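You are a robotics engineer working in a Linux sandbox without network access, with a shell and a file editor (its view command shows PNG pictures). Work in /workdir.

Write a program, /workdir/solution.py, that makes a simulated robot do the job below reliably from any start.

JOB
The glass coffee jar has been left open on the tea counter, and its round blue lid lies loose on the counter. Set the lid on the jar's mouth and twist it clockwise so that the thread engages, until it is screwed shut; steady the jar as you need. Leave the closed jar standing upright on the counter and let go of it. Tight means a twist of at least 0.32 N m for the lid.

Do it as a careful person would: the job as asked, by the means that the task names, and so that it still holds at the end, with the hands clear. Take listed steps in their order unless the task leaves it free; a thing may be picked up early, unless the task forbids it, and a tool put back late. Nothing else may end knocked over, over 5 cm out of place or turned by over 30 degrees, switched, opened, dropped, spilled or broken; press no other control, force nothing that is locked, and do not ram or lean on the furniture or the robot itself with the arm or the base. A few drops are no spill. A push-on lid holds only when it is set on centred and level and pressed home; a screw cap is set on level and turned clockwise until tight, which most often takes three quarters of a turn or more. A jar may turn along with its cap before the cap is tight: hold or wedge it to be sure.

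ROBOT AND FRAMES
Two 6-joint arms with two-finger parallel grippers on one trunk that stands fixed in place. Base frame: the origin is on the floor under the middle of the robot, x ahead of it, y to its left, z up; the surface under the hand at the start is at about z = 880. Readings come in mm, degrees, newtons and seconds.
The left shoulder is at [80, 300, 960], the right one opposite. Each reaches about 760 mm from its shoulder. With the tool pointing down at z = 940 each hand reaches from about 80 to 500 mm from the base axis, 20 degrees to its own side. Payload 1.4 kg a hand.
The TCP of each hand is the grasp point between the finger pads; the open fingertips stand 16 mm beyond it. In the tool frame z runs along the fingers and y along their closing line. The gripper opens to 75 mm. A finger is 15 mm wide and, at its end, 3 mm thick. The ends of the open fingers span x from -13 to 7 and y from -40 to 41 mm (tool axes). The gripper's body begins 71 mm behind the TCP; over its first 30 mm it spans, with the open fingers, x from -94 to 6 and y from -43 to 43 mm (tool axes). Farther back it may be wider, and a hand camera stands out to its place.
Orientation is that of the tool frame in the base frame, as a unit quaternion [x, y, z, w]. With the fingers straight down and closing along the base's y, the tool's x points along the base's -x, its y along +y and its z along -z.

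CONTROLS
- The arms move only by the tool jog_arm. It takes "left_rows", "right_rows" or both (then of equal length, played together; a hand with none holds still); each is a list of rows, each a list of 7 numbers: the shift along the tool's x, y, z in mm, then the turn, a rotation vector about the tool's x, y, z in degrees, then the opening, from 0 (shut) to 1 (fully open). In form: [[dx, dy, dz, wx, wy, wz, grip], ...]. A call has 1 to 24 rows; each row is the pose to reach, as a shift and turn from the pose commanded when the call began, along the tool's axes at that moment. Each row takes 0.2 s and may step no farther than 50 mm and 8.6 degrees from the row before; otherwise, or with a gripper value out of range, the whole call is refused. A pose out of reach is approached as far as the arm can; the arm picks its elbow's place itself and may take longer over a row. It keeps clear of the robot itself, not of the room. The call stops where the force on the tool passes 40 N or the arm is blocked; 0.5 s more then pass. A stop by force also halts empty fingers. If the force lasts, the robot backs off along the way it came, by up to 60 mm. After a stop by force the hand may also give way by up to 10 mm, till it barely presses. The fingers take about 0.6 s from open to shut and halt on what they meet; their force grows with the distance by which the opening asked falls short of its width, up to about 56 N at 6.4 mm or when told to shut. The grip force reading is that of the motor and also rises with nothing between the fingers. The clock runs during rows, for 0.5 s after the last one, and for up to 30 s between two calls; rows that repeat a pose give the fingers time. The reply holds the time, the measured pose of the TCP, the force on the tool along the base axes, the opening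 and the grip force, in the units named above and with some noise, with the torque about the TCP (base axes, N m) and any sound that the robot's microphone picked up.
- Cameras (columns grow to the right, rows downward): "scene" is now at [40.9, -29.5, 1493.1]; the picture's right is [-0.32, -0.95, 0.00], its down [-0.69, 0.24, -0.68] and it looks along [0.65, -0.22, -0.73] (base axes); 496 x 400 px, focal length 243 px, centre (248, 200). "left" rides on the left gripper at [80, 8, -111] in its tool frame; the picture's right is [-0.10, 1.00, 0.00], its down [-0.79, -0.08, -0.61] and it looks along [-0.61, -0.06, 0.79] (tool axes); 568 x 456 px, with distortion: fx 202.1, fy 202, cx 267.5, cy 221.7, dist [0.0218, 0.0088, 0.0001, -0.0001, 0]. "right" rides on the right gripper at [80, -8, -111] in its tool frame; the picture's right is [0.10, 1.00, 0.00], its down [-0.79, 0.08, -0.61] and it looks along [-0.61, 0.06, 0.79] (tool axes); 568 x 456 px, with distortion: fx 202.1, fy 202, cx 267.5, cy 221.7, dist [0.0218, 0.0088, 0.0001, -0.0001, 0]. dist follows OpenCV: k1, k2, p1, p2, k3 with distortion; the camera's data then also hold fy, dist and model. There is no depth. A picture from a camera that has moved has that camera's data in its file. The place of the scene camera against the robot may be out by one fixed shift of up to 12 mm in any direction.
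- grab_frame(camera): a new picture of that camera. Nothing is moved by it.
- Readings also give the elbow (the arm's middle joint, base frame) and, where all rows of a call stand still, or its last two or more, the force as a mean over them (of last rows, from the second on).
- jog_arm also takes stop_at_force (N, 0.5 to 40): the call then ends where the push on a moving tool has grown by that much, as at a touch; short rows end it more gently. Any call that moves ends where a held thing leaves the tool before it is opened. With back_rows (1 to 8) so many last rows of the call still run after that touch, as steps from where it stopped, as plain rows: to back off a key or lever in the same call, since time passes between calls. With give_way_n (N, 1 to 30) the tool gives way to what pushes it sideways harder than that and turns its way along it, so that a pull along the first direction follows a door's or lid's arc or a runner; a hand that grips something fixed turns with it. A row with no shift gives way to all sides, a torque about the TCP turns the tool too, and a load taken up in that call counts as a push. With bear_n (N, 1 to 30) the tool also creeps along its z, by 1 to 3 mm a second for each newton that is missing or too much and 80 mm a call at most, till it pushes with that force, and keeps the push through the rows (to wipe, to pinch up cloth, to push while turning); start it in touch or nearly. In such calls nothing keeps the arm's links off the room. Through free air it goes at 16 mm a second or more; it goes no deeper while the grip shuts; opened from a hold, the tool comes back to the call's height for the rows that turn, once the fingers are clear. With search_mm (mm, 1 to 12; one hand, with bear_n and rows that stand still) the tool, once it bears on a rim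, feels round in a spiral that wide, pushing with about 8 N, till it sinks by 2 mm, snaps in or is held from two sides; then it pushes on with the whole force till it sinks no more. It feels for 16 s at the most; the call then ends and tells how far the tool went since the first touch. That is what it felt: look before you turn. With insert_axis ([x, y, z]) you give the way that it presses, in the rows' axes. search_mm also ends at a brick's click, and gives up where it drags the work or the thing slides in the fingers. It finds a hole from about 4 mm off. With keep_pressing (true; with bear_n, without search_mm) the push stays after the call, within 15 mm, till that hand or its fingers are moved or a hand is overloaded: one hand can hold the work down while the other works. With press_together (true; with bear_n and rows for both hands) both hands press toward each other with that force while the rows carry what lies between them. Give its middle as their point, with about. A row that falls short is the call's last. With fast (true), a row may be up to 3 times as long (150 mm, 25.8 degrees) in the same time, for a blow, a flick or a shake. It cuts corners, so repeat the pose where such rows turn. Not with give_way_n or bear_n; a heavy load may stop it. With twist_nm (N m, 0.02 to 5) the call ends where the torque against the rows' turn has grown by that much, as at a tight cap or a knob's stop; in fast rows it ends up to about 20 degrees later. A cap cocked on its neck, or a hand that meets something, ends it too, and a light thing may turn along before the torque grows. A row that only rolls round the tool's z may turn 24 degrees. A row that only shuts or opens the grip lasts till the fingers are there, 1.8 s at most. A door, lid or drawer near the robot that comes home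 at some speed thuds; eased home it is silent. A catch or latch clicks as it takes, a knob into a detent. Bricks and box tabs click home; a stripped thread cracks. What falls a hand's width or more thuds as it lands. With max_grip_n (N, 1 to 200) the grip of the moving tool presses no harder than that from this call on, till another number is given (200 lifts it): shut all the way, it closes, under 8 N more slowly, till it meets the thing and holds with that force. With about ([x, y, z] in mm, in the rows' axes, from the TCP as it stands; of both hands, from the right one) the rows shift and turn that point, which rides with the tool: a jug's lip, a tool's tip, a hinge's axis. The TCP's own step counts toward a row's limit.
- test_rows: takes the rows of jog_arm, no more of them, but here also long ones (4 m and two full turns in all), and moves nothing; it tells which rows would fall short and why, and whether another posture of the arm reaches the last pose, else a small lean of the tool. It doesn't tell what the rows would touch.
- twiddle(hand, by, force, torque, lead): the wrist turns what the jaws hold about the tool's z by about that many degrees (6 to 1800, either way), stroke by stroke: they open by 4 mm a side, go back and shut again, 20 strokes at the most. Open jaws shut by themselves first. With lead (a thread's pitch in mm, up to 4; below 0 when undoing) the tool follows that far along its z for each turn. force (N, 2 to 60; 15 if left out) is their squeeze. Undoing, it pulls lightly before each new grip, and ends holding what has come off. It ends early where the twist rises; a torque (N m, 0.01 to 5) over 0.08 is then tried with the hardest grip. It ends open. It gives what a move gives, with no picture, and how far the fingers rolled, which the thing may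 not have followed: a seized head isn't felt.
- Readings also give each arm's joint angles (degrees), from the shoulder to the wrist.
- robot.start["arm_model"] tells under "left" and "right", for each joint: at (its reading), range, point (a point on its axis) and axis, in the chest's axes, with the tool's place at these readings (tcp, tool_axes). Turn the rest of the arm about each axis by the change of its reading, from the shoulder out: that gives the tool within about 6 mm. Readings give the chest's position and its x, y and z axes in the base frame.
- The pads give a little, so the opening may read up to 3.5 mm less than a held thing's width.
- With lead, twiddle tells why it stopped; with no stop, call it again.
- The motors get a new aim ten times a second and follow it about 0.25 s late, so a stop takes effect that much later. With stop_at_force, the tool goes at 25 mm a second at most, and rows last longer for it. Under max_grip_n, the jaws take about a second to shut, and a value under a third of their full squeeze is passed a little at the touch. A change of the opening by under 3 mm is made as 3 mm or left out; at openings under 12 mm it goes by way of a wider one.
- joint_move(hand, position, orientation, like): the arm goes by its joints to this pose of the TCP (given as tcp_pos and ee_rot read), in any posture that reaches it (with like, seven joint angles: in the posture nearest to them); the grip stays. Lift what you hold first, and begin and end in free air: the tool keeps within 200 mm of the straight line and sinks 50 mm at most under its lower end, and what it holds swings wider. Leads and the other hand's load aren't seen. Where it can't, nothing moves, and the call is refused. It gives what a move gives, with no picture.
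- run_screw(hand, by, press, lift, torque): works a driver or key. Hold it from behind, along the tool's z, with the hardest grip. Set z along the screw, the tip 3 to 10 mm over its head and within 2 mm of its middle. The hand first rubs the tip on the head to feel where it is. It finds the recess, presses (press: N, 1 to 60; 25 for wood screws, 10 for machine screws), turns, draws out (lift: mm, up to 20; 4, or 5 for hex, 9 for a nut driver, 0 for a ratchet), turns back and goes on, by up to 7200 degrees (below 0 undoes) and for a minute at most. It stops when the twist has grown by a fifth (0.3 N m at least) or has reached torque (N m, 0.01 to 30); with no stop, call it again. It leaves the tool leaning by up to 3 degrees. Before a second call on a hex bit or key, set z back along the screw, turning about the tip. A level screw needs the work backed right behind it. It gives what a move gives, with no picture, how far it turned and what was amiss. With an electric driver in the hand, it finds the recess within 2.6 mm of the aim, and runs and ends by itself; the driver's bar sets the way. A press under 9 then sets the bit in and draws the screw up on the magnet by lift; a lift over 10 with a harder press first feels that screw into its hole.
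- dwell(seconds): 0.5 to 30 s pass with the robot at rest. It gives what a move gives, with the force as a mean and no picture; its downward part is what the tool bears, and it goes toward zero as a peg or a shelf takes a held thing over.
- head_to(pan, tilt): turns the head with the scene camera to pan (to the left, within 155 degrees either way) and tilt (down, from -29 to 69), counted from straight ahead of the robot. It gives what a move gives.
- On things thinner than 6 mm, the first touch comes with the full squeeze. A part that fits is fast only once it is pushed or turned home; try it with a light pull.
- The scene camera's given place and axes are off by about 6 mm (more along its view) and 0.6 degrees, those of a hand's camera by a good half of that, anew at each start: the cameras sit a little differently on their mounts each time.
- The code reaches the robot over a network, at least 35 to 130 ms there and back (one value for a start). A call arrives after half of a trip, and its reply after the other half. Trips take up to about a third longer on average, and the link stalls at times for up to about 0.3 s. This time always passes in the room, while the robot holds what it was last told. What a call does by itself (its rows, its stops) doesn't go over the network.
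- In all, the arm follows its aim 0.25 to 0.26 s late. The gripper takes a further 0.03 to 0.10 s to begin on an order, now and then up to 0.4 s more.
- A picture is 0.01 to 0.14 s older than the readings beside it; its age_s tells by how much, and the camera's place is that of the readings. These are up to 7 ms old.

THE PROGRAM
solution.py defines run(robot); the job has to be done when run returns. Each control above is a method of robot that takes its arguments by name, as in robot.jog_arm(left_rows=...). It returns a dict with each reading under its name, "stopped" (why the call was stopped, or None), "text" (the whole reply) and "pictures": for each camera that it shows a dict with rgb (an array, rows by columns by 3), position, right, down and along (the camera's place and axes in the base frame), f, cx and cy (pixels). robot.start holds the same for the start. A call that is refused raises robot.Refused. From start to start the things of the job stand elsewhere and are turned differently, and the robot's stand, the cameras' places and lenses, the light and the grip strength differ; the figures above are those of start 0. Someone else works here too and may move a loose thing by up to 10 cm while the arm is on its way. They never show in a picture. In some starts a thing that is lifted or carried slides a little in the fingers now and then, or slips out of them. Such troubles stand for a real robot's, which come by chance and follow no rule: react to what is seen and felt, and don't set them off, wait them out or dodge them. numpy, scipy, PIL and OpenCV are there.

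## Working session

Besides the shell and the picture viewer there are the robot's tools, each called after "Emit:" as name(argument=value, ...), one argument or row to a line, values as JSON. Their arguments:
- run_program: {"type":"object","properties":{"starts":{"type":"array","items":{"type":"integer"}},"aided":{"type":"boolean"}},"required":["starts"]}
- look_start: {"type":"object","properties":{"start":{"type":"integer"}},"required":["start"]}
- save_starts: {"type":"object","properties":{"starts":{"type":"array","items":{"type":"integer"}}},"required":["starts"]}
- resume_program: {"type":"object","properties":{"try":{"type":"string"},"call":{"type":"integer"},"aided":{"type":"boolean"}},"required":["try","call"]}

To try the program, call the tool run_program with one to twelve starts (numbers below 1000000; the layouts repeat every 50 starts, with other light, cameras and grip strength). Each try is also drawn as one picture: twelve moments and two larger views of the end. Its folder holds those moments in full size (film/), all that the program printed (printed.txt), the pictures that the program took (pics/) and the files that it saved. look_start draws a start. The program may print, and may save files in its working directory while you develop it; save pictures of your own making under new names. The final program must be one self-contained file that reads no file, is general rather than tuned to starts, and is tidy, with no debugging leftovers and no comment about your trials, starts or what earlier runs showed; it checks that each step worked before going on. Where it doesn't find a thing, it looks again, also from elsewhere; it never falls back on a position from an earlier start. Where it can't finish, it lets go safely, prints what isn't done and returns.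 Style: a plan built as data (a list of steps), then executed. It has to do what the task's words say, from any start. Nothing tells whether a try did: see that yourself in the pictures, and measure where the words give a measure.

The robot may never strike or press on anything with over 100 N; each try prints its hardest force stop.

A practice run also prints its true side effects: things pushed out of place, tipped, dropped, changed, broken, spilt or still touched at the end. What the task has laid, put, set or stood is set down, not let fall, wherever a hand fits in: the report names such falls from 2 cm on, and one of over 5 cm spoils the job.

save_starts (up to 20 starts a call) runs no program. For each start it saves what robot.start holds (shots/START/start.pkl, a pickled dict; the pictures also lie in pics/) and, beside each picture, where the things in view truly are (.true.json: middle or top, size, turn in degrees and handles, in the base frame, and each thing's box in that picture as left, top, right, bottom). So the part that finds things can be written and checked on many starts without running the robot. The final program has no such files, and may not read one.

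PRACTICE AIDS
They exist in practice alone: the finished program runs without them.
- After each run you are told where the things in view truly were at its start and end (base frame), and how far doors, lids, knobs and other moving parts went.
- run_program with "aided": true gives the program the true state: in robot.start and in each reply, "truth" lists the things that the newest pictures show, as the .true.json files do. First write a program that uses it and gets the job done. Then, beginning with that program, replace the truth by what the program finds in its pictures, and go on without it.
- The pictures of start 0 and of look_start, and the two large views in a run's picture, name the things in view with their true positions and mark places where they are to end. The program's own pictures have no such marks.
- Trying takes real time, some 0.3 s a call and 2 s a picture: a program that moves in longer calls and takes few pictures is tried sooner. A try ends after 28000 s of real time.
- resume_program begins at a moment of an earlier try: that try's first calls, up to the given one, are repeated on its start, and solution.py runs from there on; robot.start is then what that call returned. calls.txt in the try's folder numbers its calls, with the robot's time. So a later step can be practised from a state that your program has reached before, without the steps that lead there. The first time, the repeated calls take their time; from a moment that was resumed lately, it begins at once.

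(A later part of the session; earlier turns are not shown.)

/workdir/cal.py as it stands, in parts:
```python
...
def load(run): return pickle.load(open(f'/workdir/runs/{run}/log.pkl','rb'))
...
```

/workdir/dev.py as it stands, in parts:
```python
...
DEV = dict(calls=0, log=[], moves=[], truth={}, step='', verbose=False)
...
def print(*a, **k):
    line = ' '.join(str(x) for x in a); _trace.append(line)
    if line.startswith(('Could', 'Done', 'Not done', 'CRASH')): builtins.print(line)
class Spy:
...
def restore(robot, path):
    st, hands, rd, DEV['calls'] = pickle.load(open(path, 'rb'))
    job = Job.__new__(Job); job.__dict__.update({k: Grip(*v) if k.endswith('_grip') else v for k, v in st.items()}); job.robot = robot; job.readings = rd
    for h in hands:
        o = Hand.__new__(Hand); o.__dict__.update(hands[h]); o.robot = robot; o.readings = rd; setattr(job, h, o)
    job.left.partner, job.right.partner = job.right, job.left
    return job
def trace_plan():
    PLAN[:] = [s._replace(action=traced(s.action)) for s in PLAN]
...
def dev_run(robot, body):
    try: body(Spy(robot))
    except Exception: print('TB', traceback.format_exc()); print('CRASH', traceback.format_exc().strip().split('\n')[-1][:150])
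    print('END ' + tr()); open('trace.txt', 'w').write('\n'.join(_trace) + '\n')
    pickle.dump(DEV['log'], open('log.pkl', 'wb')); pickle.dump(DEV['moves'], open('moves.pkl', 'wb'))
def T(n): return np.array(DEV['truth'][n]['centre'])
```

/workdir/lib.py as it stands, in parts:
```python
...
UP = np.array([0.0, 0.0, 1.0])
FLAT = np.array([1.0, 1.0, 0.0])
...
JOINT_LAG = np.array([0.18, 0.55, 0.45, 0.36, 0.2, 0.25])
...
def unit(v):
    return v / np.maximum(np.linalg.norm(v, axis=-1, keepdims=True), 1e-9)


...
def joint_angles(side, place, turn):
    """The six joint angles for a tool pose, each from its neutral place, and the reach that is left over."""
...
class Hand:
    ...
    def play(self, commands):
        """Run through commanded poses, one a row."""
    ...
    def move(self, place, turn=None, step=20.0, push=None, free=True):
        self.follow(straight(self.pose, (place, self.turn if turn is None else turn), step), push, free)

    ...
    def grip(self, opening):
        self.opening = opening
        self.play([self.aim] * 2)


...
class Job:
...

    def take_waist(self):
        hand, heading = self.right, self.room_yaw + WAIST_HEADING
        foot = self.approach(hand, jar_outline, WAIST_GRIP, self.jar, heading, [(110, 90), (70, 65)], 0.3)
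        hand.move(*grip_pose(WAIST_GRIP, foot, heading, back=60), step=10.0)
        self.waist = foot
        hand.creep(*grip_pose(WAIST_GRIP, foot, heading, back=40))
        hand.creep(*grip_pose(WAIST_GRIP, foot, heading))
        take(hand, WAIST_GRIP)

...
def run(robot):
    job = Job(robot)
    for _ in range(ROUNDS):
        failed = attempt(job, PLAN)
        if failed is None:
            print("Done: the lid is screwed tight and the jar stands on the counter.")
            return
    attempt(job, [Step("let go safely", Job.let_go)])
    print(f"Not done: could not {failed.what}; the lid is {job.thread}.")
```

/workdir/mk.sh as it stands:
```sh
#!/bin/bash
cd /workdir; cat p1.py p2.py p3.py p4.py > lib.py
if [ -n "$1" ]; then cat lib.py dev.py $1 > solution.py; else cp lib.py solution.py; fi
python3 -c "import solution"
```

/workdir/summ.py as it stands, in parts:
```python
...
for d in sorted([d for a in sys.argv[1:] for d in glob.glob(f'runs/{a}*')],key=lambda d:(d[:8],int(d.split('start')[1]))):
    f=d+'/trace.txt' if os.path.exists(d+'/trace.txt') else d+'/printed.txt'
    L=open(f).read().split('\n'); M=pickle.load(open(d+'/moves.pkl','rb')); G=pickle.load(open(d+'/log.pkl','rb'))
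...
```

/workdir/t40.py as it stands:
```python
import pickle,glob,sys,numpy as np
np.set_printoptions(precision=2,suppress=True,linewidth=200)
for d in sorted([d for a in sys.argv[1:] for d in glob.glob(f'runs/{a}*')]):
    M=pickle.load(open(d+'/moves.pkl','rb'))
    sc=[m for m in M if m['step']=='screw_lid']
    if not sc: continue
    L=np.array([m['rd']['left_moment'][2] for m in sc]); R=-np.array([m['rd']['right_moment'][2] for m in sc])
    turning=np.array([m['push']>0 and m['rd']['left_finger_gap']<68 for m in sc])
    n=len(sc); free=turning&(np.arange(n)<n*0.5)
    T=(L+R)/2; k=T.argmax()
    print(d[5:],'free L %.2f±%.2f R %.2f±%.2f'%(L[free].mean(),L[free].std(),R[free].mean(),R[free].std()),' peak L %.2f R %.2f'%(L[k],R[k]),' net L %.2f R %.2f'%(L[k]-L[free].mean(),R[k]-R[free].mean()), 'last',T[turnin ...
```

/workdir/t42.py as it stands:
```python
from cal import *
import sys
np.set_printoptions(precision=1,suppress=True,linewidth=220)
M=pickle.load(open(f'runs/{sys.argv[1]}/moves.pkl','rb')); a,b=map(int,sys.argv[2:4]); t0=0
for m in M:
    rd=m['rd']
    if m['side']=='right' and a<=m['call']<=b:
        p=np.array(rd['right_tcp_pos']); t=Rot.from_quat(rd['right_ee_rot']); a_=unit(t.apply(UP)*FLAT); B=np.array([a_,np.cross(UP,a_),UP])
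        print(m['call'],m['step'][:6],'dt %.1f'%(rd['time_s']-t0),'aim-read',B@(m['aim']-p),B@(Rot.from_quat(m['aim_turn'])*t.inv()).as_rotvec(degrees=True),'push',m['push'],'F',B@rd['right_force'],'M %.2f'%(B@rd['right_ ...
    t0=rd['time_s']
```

```bash
cd /workdir && cat > t43.py <<'E'
from cal import *
import sys,glob
np.set_printoptions(precision=1,suppress=True,linewidth=220)
R=[]
for d in sorted(d for a in sys.argv[1:] for d in glob.glob(f'runs/{a}*')):
    try: M=pickle.load(open(d+'/moves.pkl','rb'))
    except Exception: continue
    seg=[]; W=[]
    for m in M:
        rd=m['rd']
        if rd['stopped']: seg=[]; W=[]; continue
        if m['side']!='right': continue
        if m['step']=='let_go' and W: break
        p=np.array(rd['right_tcp_pos']); t=Rot.from_quat(rd['right_ee_rot']); a_=unit(t.apply(UP)*FLAT); B=np.array([a_,np.cross(UP,a_),UP])
        q,sp=joint_angles('right',p,t); c,spc=joint_angles('right',m['aim'],Rot.from_quat(m['aim_turn']))
        row=np.r_[B@(m['aim']-p),(B@(Rot.from_quat(m['aim_turn'])*t.inv()).as_rotvec(degrees=True))[1],(c-q)[1:4],spc,m['lags'].mean(0)[1:4]]
        (W if m['step']=='take_waist' else seg).append(row)
    if W and seg:
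        W=np.array(W); S=np.array(seg)
        R.append((W[:,3].mean(),d[5:].replace('_start',':'),'D',W[:,[0,2]].mean(0),'maxlead %.0f'%np.linalg.norm(S[:,:3],axis=1).max(),'pitch %.1f'%S[:,3].min(),'J',S[:,4:7].min(0),'sp %.0f'%S[:,7].min(),'lag',S[-1,8:]))
R.sort(key=lambda r:r[0])
print(len(R),np.array([r[0] for r in R]))
for r in R[:12]+R[-4:]: print('%.1f'%r[0],*r[1:])
print()
for r in sorted(R,key=lambda r:-float(r[4].split()[1]))[:8]: print('%.1f'%r[0],*r[1:])
E
python3 t43.py 025 026 027 028 029 03
```

```text
76 [-3.6  0.2  0.2  0.2  0.2  0.2  0.3  0.3  0.3  0.3  0.3  0.3  0.3  0.3  0.3  0.3  0.3  0.3  0.3  0.3  0.4  0.4  0.4  0.4  0.4  0.4  0.4  0.4  0.4  0.4  0.4  0.4  0.4  0.4  0.4  0.4  0.4  0.4  0.4  0.4  0.4  0.4  0.4
  0.4  0.4  0.4  0.4  0.4  0.4  0.4  0.4  0.4  0.4  0.4  0.4  0.4  0.5  0.5  0.5  0.5  0.5  0.5  0.5  0.5  0.6  0.6  0.6  0.6  0.6  0.6  0.6  0.6  0.6  0.6  0.6  0.7]
-3.6 035:3012 D [ 9.1 -2. ] maxlead 69 pitch -11.2 J [-3.1 -2.8 -7.5] sp 38 lag [-0.1 -0.7 -1.1]
0.2 025:31 D [ 0.9 -3.8] maxlead 66 pitch -11.0 J [-2.9 -2.6 -5.8] sp 45 lag [-0.2 -0.5 -0.4]
0.2 035:12465 D [ 2.  -2.3] maxlead 67 pitch -11.3 J [-2.9 -2.6 -6.2] sp 90 lag [-0.1 -0.3 -0.9]
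0.2 025:29 D [ 1.9 -3.1] maxlead 60 pitch -10.3 J [-2.9 -1.9 -5.6] sp 81 lag [-0.4 -0.1 -0.5]
0.2 034:133808 D [ 2.  -3.6] maxlead 57 pitch -10.4 J [-2.7 -2.9 -6.4] sp 42 lag [-0.  -0.7 -0.5]
0.2 027:56 D [ 1.8 -2. ] maxlead 60 pitch -10.6 J [-2.6 -2.3 -6. ] sp 80 lag [-0.4 -0.1 -1.1]
0.3 028:63 D [ 1.3 -3.2] maxlead 58 pitch -10.0 J [-2.9 -2.  -6.2] sp 99 lag [-0.3 -0.1 -0.6]
0.3 031:78 D [ 1.6 -3. ] maxlead 66 pitch -10.8 J [-2.8 -2.6 -6.5] sp 45 lag [-0.2 -0.4 -0.4]
0.3 025:36 D [ 2.4 -3. ] maxlead 54 pitch -9.5 J [-2.  -2.7 -5.5] sp 87 lag [ 0.  -0.4  0.2]
0.3 025:38 D [ 2.1 -3.2] maxlead 59 pitch -9.5 J [-2.  -2.5 -5.9] sp 47 lag [ 0.1 -0.5 -0.1]
0.3 027:50 D [ 1.9 -3.9] maxlead 64 pitch -10.3 J [-3.1 -2.7 -5.9] sp 59 lag [-0.3 -0.3  0.1]
0.3 027:54 D [ 1.4 -4.8] maxlead 66 pitch -10.9 J [-2.7 -2.4 -6.2] sp 47 lag [-0.2 -0.2 -0.6]
0.6 029:73 D [ 1.5 -5.9] maxlead 65 pitch -9.9 J [-2.6 -2.6 -5.5] sp 44 lag [ 0.  -0.3 -0.2]
0.6 027:60 D [ 1.8 -5.2] maxlead 73 pitch -11.5 J [-3.  -2.7 -6.3] sp 44 lag [-0.2 -0.4 -0.4]
0.6 025:30 D [ 0.9 -4.6] maxlead 53 pitch -8.8 J [-2.2 -2.4 -4.7] sp 68 lag [ 0.1 -0.4 -0.1]
0.7 035:899973 D [ 1.8 -5.7] maxlead 66 pitch -10.5 J [-2.5 -2.5 -5.9] sp 46 lag [ 0.  -0.5 -0.1]

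0.3 027:55 D [ 2.4 -4.6] maxlead 83 pitch -12.5 J [-3.4 -3.4 -6.9] sp 43 lag [-0.  -0.8 -0.5]
0.6 025:35 D [ 1.9 -6.4] maxlead 80 pitch -12.3 J [-3.1 -3.2 -7.1] sp 49 lag [-0.1 -0.7 -0.4]
0.4 027:51 D [ 1.4 -4.8] maxlead 79 pitch -11.4 J [-3.4 -3.1 -5.7] sp 46 lag [-0.3 -0.7  0. ]
0.3 035:333320 D [ 1.4 -4.1] maxlead 78 pitch -12.5 J [-3.5 -2.3 -7.3] sp 49 lag [-0.5 -0.2 -1. ]
0.4 028:70 D [ 1.7 -4.9] maxlead 78 pitch -12.2 J [-3.3 -2.3 -6.9] sp 46 lag [-0.4 -0.2 -0.9]
0.4 029:71 D [ 1.8 -4.5] maxlead 76 pitch -11.7 J [-2.9 -3.1 -6.5] sp 32 lag [ 0.  -0.6 -0.4]
0.5 034:946861 D [ 1.3 -6.1] maxlead 76 pitch -12.1 J [-3.  -2.9 -7.1] sp 46 lag [-0.1 -0.6 -0.2]
0.6 028:61 D [ 2.  -6.5] maxlead 76 pitch -12.4 J [-2.9 -2.8 -7.2] sp 43 lag [-0.1 -0.6 -0.4]
```

```bash
cd /workdir && python3 - <<'E'
import pickle
M=pickle.load(open('runs/035_start3012/moves.pkl','rb'))
K=set(M[0]['rd']); print(sorted(K))
for m in M:
    n=set(m['rd'])-K
    if n: print(m['call'],{k:m['rd'][k] for k in n}); K|=n
for m in M:
    if 20<=m['call']<=42: print(m['call'],m['side'][0],m['rd']['right_joint angles'],m['rd']['right_tcp_pos'],m['rd']['right_force'],m['rd']['right_finger_gap'])
E
cat > x21.py <<'E'
def run(robot):
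    _r=Spy.__getattr__
    def g(s,name):
        f=_r(s,name)
        def h(**kw):
            r=f(**kw)
            if name=='jog_arm' and 'right_rows' in kw and DEV['calls']>=16:
                open('texts.txt','a').write('== %d %s\n%s\n'%(DEV['calls'],np.round(kw['right_rows'],1).tolist(),r['text']))
            if DEV['calls']>=46: raise KeyboardInterrupt
            return r
        return h
    Spy.__getattr__=g
    trace_plan()
    try: dev_run(robot,_run0)
    except KeyboardInterrupt: pass
E
sed -i '1i _run0=run' x21.py; ./mk.sh x21.py; sed -n '/^def dev_run/,$p' dev.py
```

```text
['arm_model', 'chest axes', 'chest position', 'head pan, tilt', 'left_ee_rot', 'left_elbow', 'left_finger_gap', 'left_force', 'left_gripper_force', 'left_joint angles', 'left_moment', 'left_tcp_pos', "right joints allow a turn about the tool's z of", 'right_ee_rot', 'right_elbow', 'right_finger_gap', 'right_force', 'right_gripper_force', 'right_joint angles', 'right_moment', 'right_tcp_pos', 'stopped', 'time_s']
3 {"left joints allow a turn about the tool's z of": [120.0, -120.0]}
16 {'left_mean force': [1.78, -1.13, 2.36], 'right_mean force': [-5.83, -3.06, -0.26]}
40 {'right hand out of reach, approached as far as the arm can': "row 1 (row 1: the arm can't take that pose from this posture; short by 0.0 mm and 3.0 degrees)"}
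20 r [28.3, 30.3, 0.0, 71.7, 20.6, 89.8, -2.1] [574.9, -24.0, 1028.8] [1.5, 0.2, -9.2] 58.5
21 r [28.3, 30.2, 0.0, 73.5, 18.8, 89.9, -2.2] [574.8, -24.5, 1021.9] [5.7, 3.3, -2.7] 58.5
22 r [28.3, 30.2, 0.0, 73.9, 18.5, 89.9, -2.3] [574.7, -24.8, 1019.2] [8.3, 4.2, 1.6] 58.5
23 l [28.3, 30.2, 0.0, 73.9, 18.5, 89.9, -2.2] [574.7, -24.9, 1019.1] [5.6, 3.5, 1.4] 58.5
24 l [28.3, 30.2, 0.0, 74.0, 18.5, 89.9, -2.2] [574.8, -24.9, 1019.1] [7.1, 3.5, 0.9] 58.5
26 l [28.3, 30.2, 0.0, 74.0, 18.5, 89.9, -2.2] [574.7, -24.8, 1019.1] [6.6, 2.6, 0.3] 58.5
28 l [28.3, 30.2, 0.0, 74.0, 18.5, 89.9, -2.2] [574.8, -24.8, 1019.1] [5.9, 3.0, 2.0] 58.5
30 l [28.3, 30.2, 0.0, 74.0, 18.5, 89.9, -2.2] [574.8, -24.9, 1019.1] [5.8, 3.9, 1.3] 58.5
31 l [28.3, 30.2, 0.0, 74.0, 18.5, 89.9, -2.2] [574.7, -24.8, 1019.1] [6.6, 3.5, 0.7] 58.5
32 l [28.3, 30.2, 0.0, 74.0, 18.5, 89.9, -2.2] [574.8, -24.8, 1019.1] [7.0, 2.1, 0.6] 58.5
33 l [28.3, 30.2, 0.0, 74.0, 18.5, 89.9, -2.2] [574.7, -24.8, 1019.1] [6.4, 2.6, 0.9] 58.5
34 l [28.3, 30.2, 0.0, 74.0, 18.5, 89.9, -2.2] [574.7, -24.8, 1019.1] [5.9, 3.6, 1.3] 58.5
35 l [28.3, 30.2, 0.0, 74.0, 18.5, 89.9, -2.1] [574.7, -24.8, 1019.1] [6.0, 2.6, 1.0] 58.5
36 r [28.1, 30.0, 0.0, 71.9, 20.7, 90.0, -2.3] [575.0, -26.9, 1030.9] [-6.5, -3.2, -9.3] 58.5
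37 r [35.4, 34.6, 0.0, 64.2, 23.5, 89.8, -2.0] [549.9, 47.5, 1033.4] [-2.5, -1.7, -6.0] 58.5
38 r [35.6, 34.3, 0.0, 67.2, 20.5, 89.8, -2.1] [549.7, 49.4, 1023.5] [4.2, 2.8, -2.0] 58.5
39 r [35.5, 34.4, 0.0, 67.5, 20.6, 89.9, -2.2] [549.3, 47.9, 1020.5] [-0.5, -0.8, -1.7] 58.5
40 r [35.6, 34.4, 0.0, 67.4, 20.8, 89.9, -2.3] [549.0, 47.7, 1019.9] [-0.1, -0.5, 0.8] 74.9
41 r [35.4, 12.6, 0.0, 93.8, 17.4, 89.7, -2.5] [471.9, -8.4, 1035.6] [4.8, 3.1, 2.3] 74.9
42 r [42.1, 5.6, 0.0, 129.4, -39.2, 104.1, -1.9] [452.1, -1.9, 1024.6] [0.4, -0.7, 4.3] 74.9
def dev_run(robot, body):
    try: body(Spy(robot))
    except Exception: print('TB', traceback.format_exc()); print('CRASH', traceback.format_exc().strip().split('\n')[-1][:150])
    print('END ' + tr()); open('trace.txt', 'w').write('\n'.join(_trace) + '\n')
    pickle.dump(DEV['log'], open('log.pkl', 'wb')); pickle.dump(DEV['moves'], open('moves.pkl', 'wb'))
def T(n): return np.array(DEV['truth'][n]['centre'])
```

Emit:
run_program(
  starts=[3012],
  aided=true,
)

```text
start 3012: the program ran to its end; ended at 62 s after 46 calls; force stops 0; side effects: coffee jar/cap is still touched; picture: runs/036_start3012/film.png
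truly, at the start (base frame, mm): coffee jar middle [563.0, 37.0, 961.0], turned -65.0 degrees; lid middle [581.0, 135.0, 893.0], turned 3.0 degrees; microwave door middle [491.0, -615.0, 1021.0], turned to 0.0 degrees (shut 0.0, open 100.0); tea counter drawer 1 middle [687.0, -39.0, 710.0], slid to 0.0 (shut 0.0, open 391.0); kettle switch middle [688.0, 624.0, 918.0], turned to 0.0 degrees (shut 0.0, open 14.0)
truly, at the end (base frame, mm): coffee jar middle [542.0, 59.0, 961.0], turned -62.0 degrees; lid middle [550.0, 247.0, 906.0], turned 15.0 degrees; mug middle [863.0, 294.0, 927.0], turned -84.0 degrees; mug middle [871.0, 154.0, 927.0], turned 0.0 degrees; tea counter drawer 1 middle [687.0, -39.0, 710.0], slid to 0.0 (shut 0.0, open 391.0); mug middle [878.0, 14.0, 927.0], turned -32.0 degrees; kettle switch middle [688.0, 624.0, 918.0], turned to 0.0 degrees (shut 0.0, open 14.0)
truly, parts that move: microwave door turns from 0 (shut) to 100 (open) degrees: 0 at the start, 0 to 0 on the way, 0 at the end; tea counter drawer 1 slides from 0 (shut) to 391 (open) mm: 0 at the start, 0 to 0 on the way, 0 at the end; kettle switch turns from 0 (shut) to 14 (open) degrees: 0 at the start, 0 to 0 on the way, 0 at the end; tea counter drawer 2 slides from 0 (shut) to 391 (open) mm: -0 at the start, -0 to -0 on the way, -0 at the end
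```

```bash
cd /workdir && grep -n "reach" runs/036_start3012/texts.txt | cut -c1-250; grep -A1 "^== \(39\|40\) " runs/036_start3012/texts.txt | cut -c1-300; python3 t42.py 036_start3012 36 46; cat > t44.py <<'E'
import pickle,glob,sys
for d in sorted(d for a in sys.argv[1:] for d in glob.glob(f'runs/{a}*')):
    try: M=pickle.load(open(d+'/moves.pkl','rb'))
    except Exception: continue
    last={}
    for m in M:
        for k,v in m['rd'].items():
            if k.startswith(('left_','right_','chest','head','arm_model','time_s','stopped','stops so far')) or 'joints allow' in k: continue
            if last.get(k)!=v: print(d[5:].replace('_start',':'),m['call'],m['step'],k[:28],'|',str(v)[:130])
            last[k]=v
E
python3 t44.py 02 03 | tail -40
```

```text
== 39 [[2.6, 0.2, -2.6, -0.0, 0.2, -0.0, 0.0], [-1.1, 0.0, -5.4, -0.0, -0.5, -0.0, 0.0], [0.9, 0.1, -4.5, -0.0, -0.5, -0.0, 0.0], [2.8, 0.2, -3.5, -0.0, -0.5, -0.0, 0.0], [4.7, 0.2, -2.6, -0.0, -0.5, -0.0, 0.0], [6.7, 0.3, -1.6, -0.0, -0.5, -0.0, 0.0], [8.6, 0.4, -0.6, -0.0, -0.5, -0.0, 0.0]]
time_s: 52.8
--
== 40 [[14.2, 0.6, 1.9, -0.1, 2.6, 0.0, 0.0], [30.0, 1.2, 4.1, -0.2, 5.3, 0.0, 0.0], [45.7, 1.8, 5.7, -0.3, 7.9, 0.0, 0.0]]
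time_s: 54.0
022:19 36 let_go heard | crash
028:70 72 seat_lid heard | thud
028:71 358 screw_lid heard | thud
029:73 64 let_go heard | thud
030:66 82 let_go heard | thud, thud, thud
035:3012 40 bring_jar right hand out of reach, app | row 1 (row 1: the arm can't take that pose from this posture; short by 0.0 mm and 3.0 degrees)Traceback (most recent call last):
  File "/workdir/t42.py", line 4, in <module>
    M=pickle.load(open(f'runs/{sys.argv[1]}/moves.pkl','rb')); a,b=map(int,sys.argv[2:4]); t0=0
                  ~~~~^^^^^^^^^^^^^^^^^^^^^^^^^^^^^^^^^^^^^^
FileNotFoundError: [Errno 2] No such file or directory: 'runs/036_start3012/moves.pkl'
```

```bash
cd /workdir; cat > x22.py <<'E'
def run(robot):
    M=pickle.load(open('/workdir/runs/035_start3012/moves.pkl','rb')); m=[x for x in M if x['call']==39][0]
    job=restore(robot,'/workdir/runs/035_start3012/state_take_lid_35.pkl'); h=job.right
    job.readings.update(robot.start); h.aim=(m['aim'],Rot.from_quat(m['aim_turn'])); h.lags=np.array([-JOINT_LAG,JOINT_LAG]); h.push=0.
    def show(s,h=h):
        p,t=h.read_pose; a=h.ahead; B=np.array([a,np.cross(UP,a),UP])
        builtins.print(s,'t',job.readings['time_s'],p,'aim-read',B@(h.aim[0]-p),B@(h.aim[1]*t.inv()).as_rotvec(degrees=True),[l for l in job.readings['text'].split('\n') if not l.startswith(('left_','right_','chest','head','time_s')) and 'joints allow' not in l])
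    def wiggle(h=h):
        for d in (10,-10): h.move(h.place+d*UP,free=False); show('  wiggle',h)
    show('start'); h.grip(1.0); show('open'); h.grip(1.0); show('again')
    wiggle()
    p,t=h.read_pose
    try:
        job.readings.update(robot.joint_move(hand='right',position=list(map(float,p)),orientation=list(map(float,t.as_quat())),like=job.readings['right_joint angles'])); h.aim=(p,t)
    except robot.Refused as e: builtins.print('refused',e)
    show('joint'); wiggle()
    h.move(h.place-100*h.ahead,free=False); show('back'); wiggle()
    show('left',job.left); job.left.move(job.left.place+20*UP,free=False); wiggle(job.left)
E
./mk.sh x22.py
```

```text
(no output)
```

Emit:
resume_program(
  try="035_start3012",
  call=39,
  aided=true,
)

```text
start 3012: the program ran to its end; ended at 64 s after 13 calls; force stops 0; side effects: coffee jar/cap is still touched; picture: runs/037_start3012/film.png
truly, at the start (base frame, mm): coffee jar middle [563.0, 37.0, 961.0], turned -65.0 degrees; lid middle [581.0, 135.0, 893.0], turned 3.0 degrees; microwave door middle [491.0, -615.0, 1021.0], turned to 0.0 degrees (shut 0.0, open 100.0); tea counter drawer 1 middle [687.0, -39.0, 710.0], slid to 0.0 (shut 0.0, open 391.0); kettle switch middle [688.0, 624.0, 918.0], turned to 0.0 degrees (shut 0.0, open 14.0)
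truly, at the end (base frame, mm): coffee jar middle [539.0, 53.0, 961.0], turned -63.0 degrees; lid middle [552.0, 245.0, 935.0], turned 15.0 degrees; mug middle [863.0, 294.0, 927.0], turned -84.0 degrees; mug middle [871.0, 154.0, 927.0], turned 0.0 degrees; tea counter drawer 1 middle [687.0, -39.0, 710.0], slid to 0.0 (shut 0.0, open 391.0); mug middle [878.0, 14.0, 927.0], turned -32.0 degrees; kettle switch middle [688.0, 624.0, 918.0], turned to 0.0 degrees (shut 0.0, open 14.0)
truly, parts that move: microwave door turns from 0 (shut) to 100 (open) degrees: 0 at the start, 0 to 0 on the way, 0 at the end; tea counter drawer 1 slides from 0 (shut) to 391 (open) mm: 0 at the start, 0 to 0 on the way, 0 at the end; kettle switch turns from 0 (shut) to 14 (open) degrees: 0 at the start, 0 to 0 on the way, 0 at the end; tea counter drawer 2 slides from 0 (shut) to 391 (open) mm: -0 at the start, -0 to -0 on the way, -0 at the end
start t 52.3 [ 549.3   47.9 1020.5] aim-read [ 5.   1.6 17.7] [ 0.1 -3.   0.1] []
open t 53.7 [ 549.1   47.8 1019.9] aim-read [ 5.2  1.5 18.3] [ 0.2 -3.2  0. ] ["right hand out of reach, approached as far as the arm can: row 1 (row 1: the arm can't take that pose from this posture; short by 0.0 mm and 3.0 degrees)"]
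again t 54.7 [ 549.1   47.8 1019.9] aim-read [ 5.2  1.5 18.3] [ 0.2 -3.2  0. ] []
  wiggle t 55.4 [ 548.4   47.7 1030.5] aim-read [ 1.4  1.2 -3.9] [ 0.3 -2.6 -0.1] []
  wiggle t 56.2 [ 546.5   47.4 1028.8] aim-read [ 1.   0.3 -5. ] [ 0.3 -2.2 -0.1] []
joint t 57.0 [ 547.1   46.6 1029. ] aim-read [-0.   1.  -0.2] [ 0.  -0.1  0.1] []
  wiggle t 57.8 [ 546.3   46.6 1039.6] aim-read [ 1.2  0.5 -4. ] [0.1 0.4 0. ] []
  wiggle t 58.6 [ 546.    46.  1026.6] aim-read [-0.   0.8  6.3] [-0.  -0.7  0. ] []
back t 60.4 [ 465.7  -12.5 1026.1] aim-read [-1.6  1.3  2.8] [-0.  -0.5  0. ] []
  wiggle t 61.1 [ 465.1  -12.9 1034. ] aim-read [0.2 1.3 8.9] [-0.1 -1.  -0.1] []
  wiggle t 61.9 [ 464.5  -12.6 1024.8] aim-read [-0.2  0.5 -1.9] [ 0.  0. -0.] []
left t 61.9 [549.4 246.  915.9] aim-read [-0.7  1.3  7. ] [ 0.1 -1.1  0. ] []
  wiggle t 63.7 [549.9 244.8 950. ] aim-read [2.  1.4 9.9] [-0.  -0.9  0. ] []
  wiggle t 64.4 [550.2 245.5 943.7] aim-read [-1.6  0.5 -9.2] [-0.   0.8  0. ] []
```

```bash
cd /workdir; cat > t45.py <<'E'
from cal import *
import sys,glob,re,collections
np.set_printoptions(precision=1,suppress=True,linewidth=220)
O=collections.defaultdict(list); E=collections.defaultdict(list)
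for d in sorted(d for a in sys.argv[1:] for d in glob.glob(f'runs/{a}*')):
    if d.endswith('035_start3012') or d.endswith('028_start71'): continue
    try: M=pickle.load(open(d+'/moves.pkl','rb'))
    except Exception: continue
    g={'left':75,'right':75}
    for m in M:
        s=m['side']; rd=m['rd']; gap=rd[s+'_finger_gap']
        if gap>74.6 and 20<g[s]<74.5 and not rd['stopped']: O[s[0],m['step']].append(np.degrees((Rot.from_quat(m['aim_turn'])*Rot.from_quat(rd[s+'_ee_rot']).inv()).magnitude()))
        g[s]=gap
    for l in open(d+'/trace.txt'):
        if l.startswith('STEP'): st=l.split()[1]
        k=re.match(r'\s+mv \d+ (\w) \d+ F .* err \[(.*?)\]',l)
        if k: E[k[1],st].append(np.linalg.norm([float(x) for x in k[2].split()]))
print('lead at opening, deg')
for k,v in O.items(): print(k,len(v),np.percentile(v,[50,90]),np.sort(v)[-4:])
print('free miss, mm')
for k,v in E.items(): print(k,len(v),np.percentile(v,[50,90]),np.sort(v)[-5:])
E
python3 t45.py 026 027 028 029 03
```

```text
lead at opening, deg
('l', 'screw_lid') 249 [0.4 0.8] [1.4 1.7 1.7 1.8]
('r', 'let_go') 88 [0.8 1. ] [1.1 1.1 1.1 1.1]
('l', 'let_go') 72 [0.5 0.9] [1.3 1.7 2.  2.2]
('r', 'put_jar_back') 22 [0.6 1. ] [0.9 1.  1.1 1.3]
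('r', 'bring_jar') 56 [0.6 1.5] [1.5 1.6 1.6 2.2]
('l', 'seat_lid') 6 [0.5 0.8] [0.5 0.6 0.7 0.9]
('r', 'take_lid_on_jar') 1 [1.1 1.1] [1.1]
('r', 'seat_lid') 1 [0.7 0.7] [0.7]
free miss, mm
('r', 'let_go') 551 [2.4 4.6] [ 8.6  9.   9.4 10.  14.4]
('l', 'let_go') 439 [2.2 4.2] [6.2 6.3 6.4 6.6 6.7]
('r', 'take_neck') 569 [1.6 3.4] [5.  5.2 5.3 5.5 5.9]
('l', 'take_lid') 681 [1.8 4.7] [ 9.8  9.8 10.1 10.9 11. ]
('r', 'bring_jar') 268 [3.8 8.1] [10.3 10.4 10.9 11.  12.3]
('r', 'take_waist') 810 [1.4 3.7] [6.1 6.3 6.8 7.3 7.5]
('l', 'seat_lid') 518 [2.1 3.9] [6.5 6.6 7.2 8.  8.1]
('l', 'screw_lid') 324 [1.1 2.1] [3.8 3.9 5.4 5.4 5.7]
('r', 'put_jar_back') 113 [4.8 8.5] [10.5 10.7 10.7 11.  12.3]
('r', 'make_room_for_lid') 93 [4.6 8.4] [8.9 9.  9.2 9.3 9.7]
('l', 'take_cap') 6 [2.3 3. ] [1.4 2.2 2.3 2.8 3.1]
('l', 'survey') 19 [1.5 2.4] [2.  2.1 2.4 2.4 2.9]
('l', 'bring_lid') 90 [2.  3.5] [3.9 4.3 4.4 4.4 6.3]
('l', 'take_lid_on_jar') 53 [2.4 4.6] [4.8 4.8 4.9 5.4 6.6]
('r', 'take_lid_on_jar') 3 [2.2 5.5] [1.5 2.2 6.3]
('r', 'seat_lid') 3 [2.4 3.3] [1.9 2.4 3.5]
('r', 'survey') 17 [0.9 1.9] [1.7 1.7 1.9 2.  2.3]
```

```bash
cd /workdir && python3 t40.py 034 035 | cut -c1-20,75-200; grep -n "STEP" runs/035_start77718/trace.txt | sed -n '9,12p'; n=$(grep -n "STEP let_go" runs/035_start77718/trace.txt | sed -n 2p | cut -d: -f1); sed -n "$((n-12)),$((n))p" runs/035_start77718/trace.txt | cut -c1-160; echo; n=$(grep -n "Could not stand" runs/035_start12465/trace.txt | head -1 | cut -d: -f1); sed -n "$((n-4)),$((n+16))p" runs/035_start12465/trace.txt | cut -c1-160
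```

```text
034_start1000 free L R 0.45 last [0.12 0.12 0.36 0.26 0.38 0.38 0.43 0.57 0.55]
034_start10404 free 1 R 0.39 last [0.1  0.07 0.09 0.24 0.32 0.32 0.43 0.48 0.54]
034_start133808 free51 R 0.43 last [0.11 0.02 0.06 0.07 0.15 0.33 0.46 0.39 0.55]
034_start2351 free L R 0.45 last [0.12 0.16 0.13 0.26 0.4  0.39 0.45 0.56 0.57]
034_start23755 free 5 R 0.41 last [0.01 0.14 0.28 0.32 0.36 0.4  0.4  0.5  0.52]
034_start271159 free50 R 0.36 last [0.14 0.04 0.17 0.32 0.39 0.37 0.43 0.51 0.5 ]
034_start4702 free L R 0.43 last [0.02 0.1  0.12 0.22 0.26 0.33 0.34 0.5  0.59]
034_start48106 free 0 R 0.39 last [0.07 0.02 0.08 0.07 0.06 0.18 0.4  0.5  0.52]
034_start508510 free51 R 0.46 last [0.16 0.27 0.32 0.36 0.39 0.42 0.46 0.4  0.56]
034_start7053 free L R 0.45 last [0.05 0.15 0.29 0.22 0.38 0.33 0.43 0.55 0.54]
034_start90457 free 2 R 0.45 last [0.11 0.13 0.12 0.08 0.12 0.38 0.44 0.47 0.55]
034_start946861 free56 R 0.41 last [0.1  0.21 0.24 0.26 0.27 0.43 0.44 0.56 0.55]
035_start12465 free 1 R 0.32 last [0.12 0.09 0.12 0.1  0.16 0.38 0.51 0.45 0.49]
035_start150069 free54 R 0.35 last [0.12 0.07 0.04 0.07 0.15 0.32 0.42 0.53 0.5 ]
035_start31016 free 0 R 0.41 last [0.04 0.08 0.04 0.14 0.33 0.41 0.47 0.45 0.53]
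035_start333320 free48 R 0.35 last [0.1  0.05 0.1  0.07 0.17 0.32 0.38 0.48 0.46]
035_start420071 free54 R 0.46 last [0.02 0.06 0.09 0.09 0.18 0.31 0.41 0.48 0.57]
035_start5563 free L R 0.38 last [0.08 0.07 0.08 0.08 0.13 0.17 0.47 0.42 0.49]
035_start57767 free 6 R 0.39 last [0.08 0.1  0.07 0.3  0.41 0.4  0.45 0.49 0.48]
035_start612322 free47 R 0.45 last [0.11 0.08 0.31 0.35 0.35 0.35 0.4  0.52 0.5 ]
035_start77718 free 8 R 0.72 last [0.08 0.35 0.39 0.42 0.49 0.45 0.45 0.42 0.87]
035_start8114 free L R 0.41 last [0.1  0.09 0.1  0.23 0.27 0.39 0.38 0.56 0.53]
035_start899973 free58 R 0.37 last [0.09 0.06 0.13 0.4  0.36 0.42 0.44 0.46 0.56]
62:STEP seat_lid
78:STEP screw_lid
126:STEP let_go
134:STEP inspect
   mv 105 l 4 c p1.0 [ 542.2   66.3 1040.7] h-20 err [ 0.4  1.1 -0.5] 0.9 Mz 0.15 -0.01 g 64.3 73.4 jar [540, 65, 962] y153 t0 lid [540, 65, 1034] y116 t0
   mv 106 l 4 c p1.0 [ 542.1   65.9 1040.4] h-30 err [ 0.5  0.4 -0.8] 1.7 Mz 0.4 -0.3 g 64.3 73.4 jar [541, 65, 962] y153 t0 lid [541, 65, 1034] y106 t0
   mv 107 l 2 c p1.0 [ 542.2   65.9 1040.3] h-33 err [ 0.6  0.3 -0.9] 1.8 Mz 0.48 -0.3 g 64.3 73.4 jar [541, 65, 962] y153 t0 lid [541, 65, 1034] y103 t0
   mv 108 l 2 c p1.0 [ 542.2   65.9 1040.3] h-36 err [ 0.5  0.2 -0.8] 2.0 Mz 0.49 -0.36 g 64.3 73.4 jar [541, 65, 962] y153 t0 lid [541, 65, 1034] y100 t0
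   mv 109 l 2 c p1.0 [ 542.4   66.  1040.3] h-39 err [ 0.7  0.3 -0.8] 2.1 Mz 0.56 -0.42 g 64.3 73.4 jar [541, 65, 962] y153 t0 lid [541, 65, 1034] y97 t0
   mv 110 l 3 c p0.0 [ 542.4   65.8 1040.7] h-39 err [ 0.1 -0.2  0.4] 0.2 Mz 0.14 -0.12 g 64.3 73.4 jar [541, 65, 962] y153 t0 lid [541, 65, 1034] y97 t0
   mv 112 l 4 F p0.0 [ 539.    68.4 1039.3] h-29 err [-1.6  0.8 -1.8] 0.4 Mz -0.06 -0.06 g 75.1 73.4 jar [541, 65, 962] y153 t0 lid [541, 65, 1034] y97 t0
   mv 114 l 3 c p1.0 [ 538.7   68.4 1038.1] h-31 err [-0.2  1.6 -1. ] 2.3 Mz 0.58 -0.32 g 63.9 73.4 jar [540, 65, 962] y153 t0 lid [540, 65, 1034] y96 t0
   mv 115 l 2 c p1.0 [ 538.6   68.7 1038.2] h-34 err [-0.5  1.5 -0.9] 2.4 Mz 0.55 -0.34 g 63.9 73.4 jar [540, 65, 962] y153 t0 lid [540, 65, 1034] y93 t0
   mv 116 l 2 c p1.0 [ 539.1   68.6 1038.1] h-37 err [-0.   1.4 -1. ] 2.4 Mz 0.52 -0.32 g 63.9 73.4 jar [541, 65, 962] y153 t0 lid [541, 65, 1034] y90 t0
   mv 117 l 2 c p1.0 [ 539.9   68.4 1038.4] h-39 err [ 0.7  1.5 -0.6] 3.6 Mz 0.98 -0.76 g 63.9 73.4 jar [541, 64, 962] y152 t1 lid [541, 65, 1034] y88 t1
  done call 117 t 170.5 gaps 63.9 73.4 jar [541, 64, 962] y152 t1 lid [541, 65, 1034] y88 t1
STEP let_go

  done call 28 t 38.1 gaps 63.4 58.2 jar [544, -79, 962] y62 t0 lid [538, 204, 906] y12 t1
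STEP bring_jar
   STOP jog_arm stopped in row 5 (right hand): the held thing left the tool; the commanded pose is now the measured one
   TEXT ['stopped in row 5 (right hand): the held thing left the tool; the commanded pose is now the measured one']
Could not stand the jar between the hands: stopped in row 5 (right hand): the held thing left the tool; the commanded pose is now the measured one.
STEP let_go
   STOP jog_arm stopped in row 1 (right hand): the held thing left the tool; the commanded pose is now the measured one
   TEXT ['stopped in row 1 (right hand): the held thing left the tool; the commanded pose is now the measured one']
Could not take the hands out of the view: stopped in row 1 (right hand): the held thing left the tool; the commanded pose is now the measured one.
STEP let_go
   mv 31 l 1 F p0.0 [537.9 205.6 912. ] h-12 err [0.3 0.2 0.5] 0.1 Mz 0.01 0.01 g 63.4 0.0 jar [538, -82, 961] y64 t0 lid [537, 204, 906] y12 t1
   mv 32 l 5 c p1.0 [536.2 205.9 898.1] h-12 err [-1.7 -0.1 -0.9] 0.3 Mz 0.03 -0.01 g 63.4 0.0 jar [538, -82, 961] y64 t0 lid [535, 205, 894] y13 t1
   mv 33 l 3 c p0.0 [536.5 205.7 898.8] h-12 err [ 0.4 -0.1  0.7] 0.3 Mz 0.0 -0.03 g 63.4 0.0 jar [538, -82, 961] y64 t0 lid [536, 205, 894] y13 t1
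   mv 34 r 7 F p0.0 [ 503.3  -99.3 1126.4] h24 err [ 0.6 -0.8 -2.6] 0.8 Mz 0.0 -0.01 g 63.4 0.0 jar [538, -82, 961] y64 t0 lid [536, 205, 894] y13 t1
   mv 35 r 12 F p0.0 [ 330.9 -330.6 1063. ] h-0 err [ 0.9 -0.6  3. ] 0.5 Mz 0.03 -0.1 g 63.4 0.0 jar [538, -82, 961] y64 t0 lid [536, 205, 894] y13 t1
   mv 38 l 7 F p0.0 [478.8 217.2 940.6] h-12 err [ 0.8 -0.1  1.8] 0.4 Mz 0.02 -0.04 g 74.9 74.9 jar [538, -82, 961] y64 t0 lid [537, 206, 893] y13 t0
   mv 39 l 9 F p0.0 [ 330.1  331.  1061.1] h1 err [0.1 1.  1.1] 0.7 Mz 0.05 0.01 g 74.9 74.9 jar [538, -82, 961] y64 t0 lid [537, 206, 893] y13 t0
  done call 39 t 58.1 gaps 74.9 74.9 jar [538, -82, 961] y64 t0 lid [537, 206, 893] y13 t0
STEP survey
   search [545.1 -86.3 880. ] 0.55
   search [ 549.1  -86.3 1040. ] 0.00
```

```bash
cd /workdir && cat > t46.py <<'E'
from cal import *
import sys,glob,cv2
np.set_printoptions(precision=2,suppress=True,linewidth=220)
im=np.full((620,1240,3),255,np.uint8); P=[]; ends=[]
X=lambda a:int((a-225)*22+40); Y=lambda t:int(580-t*550)
for a in range(225,280,5): cv2.line(im,(X(a),0),(X(a),600),(225,225,225)); cv2.putText(im,str(a),(X(a)-12,612),0,.4,(0,0,0))
for t in np.arange(0,1.05,.1): cv2.line(im,(30,Y(t)),(1240,Y(t)),(225,225,225)); cv2.putText(im,'%.1f'%t,(2,Y(t)),0,.4,(0,0,0))
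rng=np.random.default_rng(0)
for d in sorted(d for a in sys.argv[1:] for d in glob.glob(f'runs/{a}*')):
    try: M=pickle.load(open(d+'/moves.pkl','rb'))
    except Exception: continue
    if 'test' in open(d+'/printed.txt').read() or 'Not done' in open(d+'/printed.txt').read(): continue
    sc=[m for m in M if m['step']=='screw_lid']; se=[m for m in M if m['step']=='seat_lid']
    if not sc or not se: continue
    allm=se[-1:]+sc
    rel=np.unwrap([m['truth']['lid']['yaw']-m['truth']['coffee jar']['yaw'] for m in allm],period=360); rel=(rel[0]-rel)[1:]
    pts=[(a,m['rd']['left_moment'][2],-m['rd']['right_moment'][2]) for a,m in zip(rel,sc) if m['push']>0 and m['rd']['left_finger_gap']<68]
    P+=pts; c=tuple(int(x) for x in rng.integers(0,200,3)); j=rng.uniform(-.3,.3)
    cv2.polylines(im,[np.array([(X(a+j),Y((l+r)/2)) for a,l,r in pts])],False,c,1,cv2.LINE_AA); cv2.circle(im,(X(pts[-1][0]+j),Y(sum(pts[-1][1:])/2)),4,c,-1); ends.append(pts[-1][0])
P=np.array(P)
for a in range(230,274,3):
    k=(P[:,0]>=a)&(P[:,0]<a+3)
    if k.any(): print(a,k.sum(),P[k,1:].mean(0),P[k,1:].std(0))
print(np.sort(ends).astype(int)); cv2.imwrite('my/twist.png',im)
E
python3 t46.py 025 026 027 028 029 03
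```

```text
230 16 [0.12 0.04] [0.03 0.05]
233 14 [0.1  0.05] [0.04 0.07]
236 30 [0.1  0.08] [0.03 0.05]
239 24 [0.11 0.06] [0.04 0.05]
242 25 [0.12 0.06] [0.04 0.05]
245 21 [0.18 0.1 ] [0.07 0.06]
248 31 [0.23 0.14] [0.06 0.05]
251 31 [0.3  0.21] [0.09 0.08]
254 37 [0.34 0.22] [0.08 0.1 ]
257 58 [0.42 0.28] [0.08 0.07]
260 70 [0.49 0.34] [0.11 0.08]
263 78 [0.54 0.37] [0.09 0.08]
266 39 [0.54 0.38] [0.14 0.11]
269 19 [0.54 0.41] [0.17 0.13]
272 11 [0.45 0.3 ] [0.18 0.15]
[261 262 262 263 263 263 264 264 264 264 264 264 264 264 264 264 264 264 264 264 265 265 265 265 265 265 265 265 265 266 266 266 266 267 267 267 267 267 267 267 267 268 268 268 268 269 269 269 269 269 270 270 271 271
 272 273 274 274 275 285 298 298 298 312]
```

View /workdir/my/twist.png

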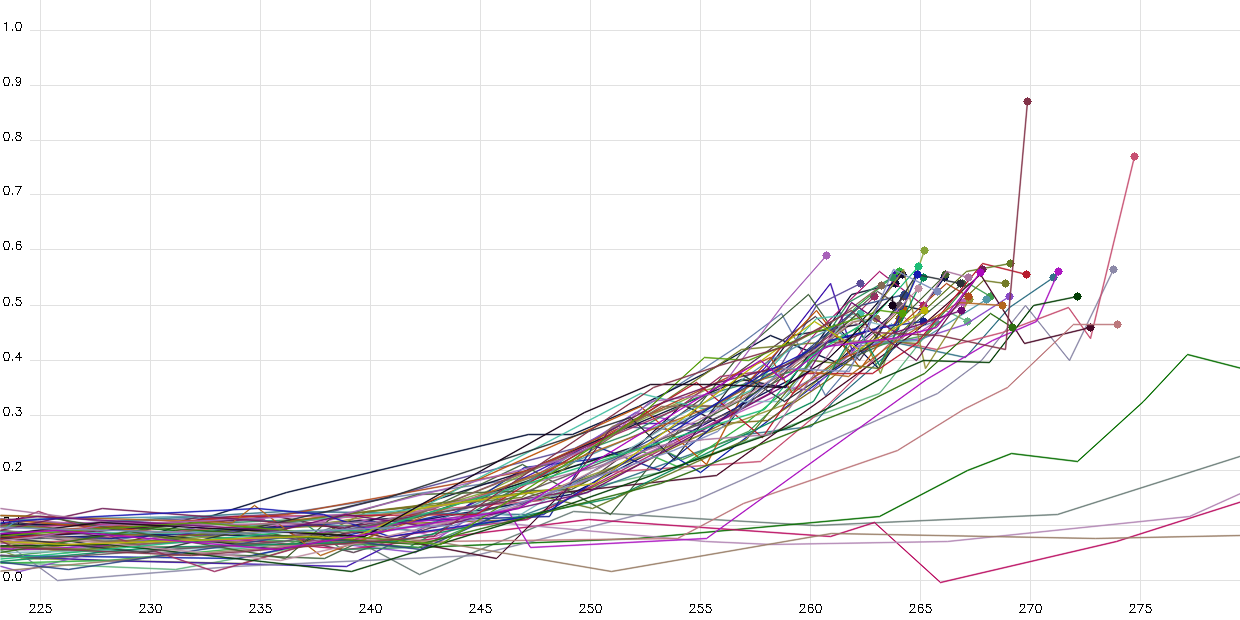

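```bash
cd /workdir; cat > x23.py <<'E'
def run(robot):
    job=restore(robot,'/workdir/runs/035_start77718/state_screw_lid_117.pkl'); h=job.left
    for i in range(9):
        s=Rot.from_euler('z',-1.0,degrees=True)
        try: h.play([(job.cap+s.apply(h.aim[0]-job.cap),s*h.aim[1])]*2)
        except Trouble as e: builtins.print(e); break
        rd=job.readings; T={t['name']:t for t in rd['truth']}
        builtins.print(i,rd['left_moment'][2],rd['right_moment'][2],rd['left_finger_gap'],rd['right_finger_gap'],rd.get('heard'),[(T[n]['yaw'],T[n]['tilt']) for n in ('lid','coffee jar') if n in T])
        if rd.get('heard'): break
E
./mk.sh x23.py
```

```text
(no output)
```

Emit:
resume_program(
  try="035_start77718",
  call=117,
  aided=true,
)

```text
start 77718: the program ran to its end; ended at 180 s after 9 calls; force stops 0; side effects: coffee jar is still touched; coffee jar/cap is still touched; picture: runs/038_start77718/film.png
truly, at the start (base frame, mm): coffee jar middle [538.0, -126.0, 961.0], turned 134.0 degrees; lid middle [582.0, 51.0, 893.0], turned 1.0 degrees; tea counter drawer 1 middle [679.0, -129.0, 710.0], slid to 0.0 (shut 0.0, open 391.0); kettle switch middle [711.0, 534.0, 918.0], turned to 0.0 degrees (shut 0.0, open 14.0); microwave door middle [456.0, -694.0, 1021.0], turned to 0.0 degrees (shut 0.0, open 100.0)
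truly, at the end (base frame, mm): coffee jar middle [543.0, 61.0, 963.0], turned 149.0 degrees; lid middle [547.0, 63.0, 1035.0], turned 85.0 degrees; mug middle [872.0, 40.0, 927.0], turned -3.0 degrees; tea counter drawer 1 middle [679.0, -129.0, 710.0], slid to 0.0 (shut 0.0, open 391.0); mug middle [870.0, 179.0, 927.0], turned -86.0 degrees; mug middle [873.0, -100.0, 927.0], turned -34.0 degrees
truly, parts that move: tea counter drawer 1 slides from 0 (shut) to 391 (open) mm: 0 at the start, 0 to 0 on the way, 0 at the end; kettle switch turns from 0 (shut) to 14 (open) degrees: 0 at the start, 0 to 0 on the way, 0 at the end; microwave door turns from 0 (shut) to 100 (open) degrees: 0 at the start, 0 to 0 on the way, 0 at the end; tea counter drawer 2 slides from 0 (shut) to 391 (open) mm: -0 at the start, -0 to -0 on the way, -0 at the end
0 1.08 -0.92 63.9 73.4 None [(88.0, 1), (152.0, 1)]
1 1.29 -1.03 63.9 73.4 None [(88.0, 1), (152.0, 1)]
2 1.41 -1.19 63.9 73.4 None [(87.0, 1), (151.0, 1)]
3 1.51 -1.21 63.9 73.4 None [(87.0, 2), (151.0, 2)]
4 1.71 -1.36 63.9 73.4 None [(86.0, 2), (150.0, 2)]
5 1.83 -1.64 63.9 73.4 None [(86.0, 2), (150.0, 2)]
6 1.97 -1.71 63.9 73.6 None [(86.0, 3), (150.0, 2)]
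7 1.94 -1.64 63.9 73.6 None [(85.0, 3), (149.0, 3)]
8 2.04 -1.7 63.9 73.6 None [(85.0, 3), (149.0, 3)]
```

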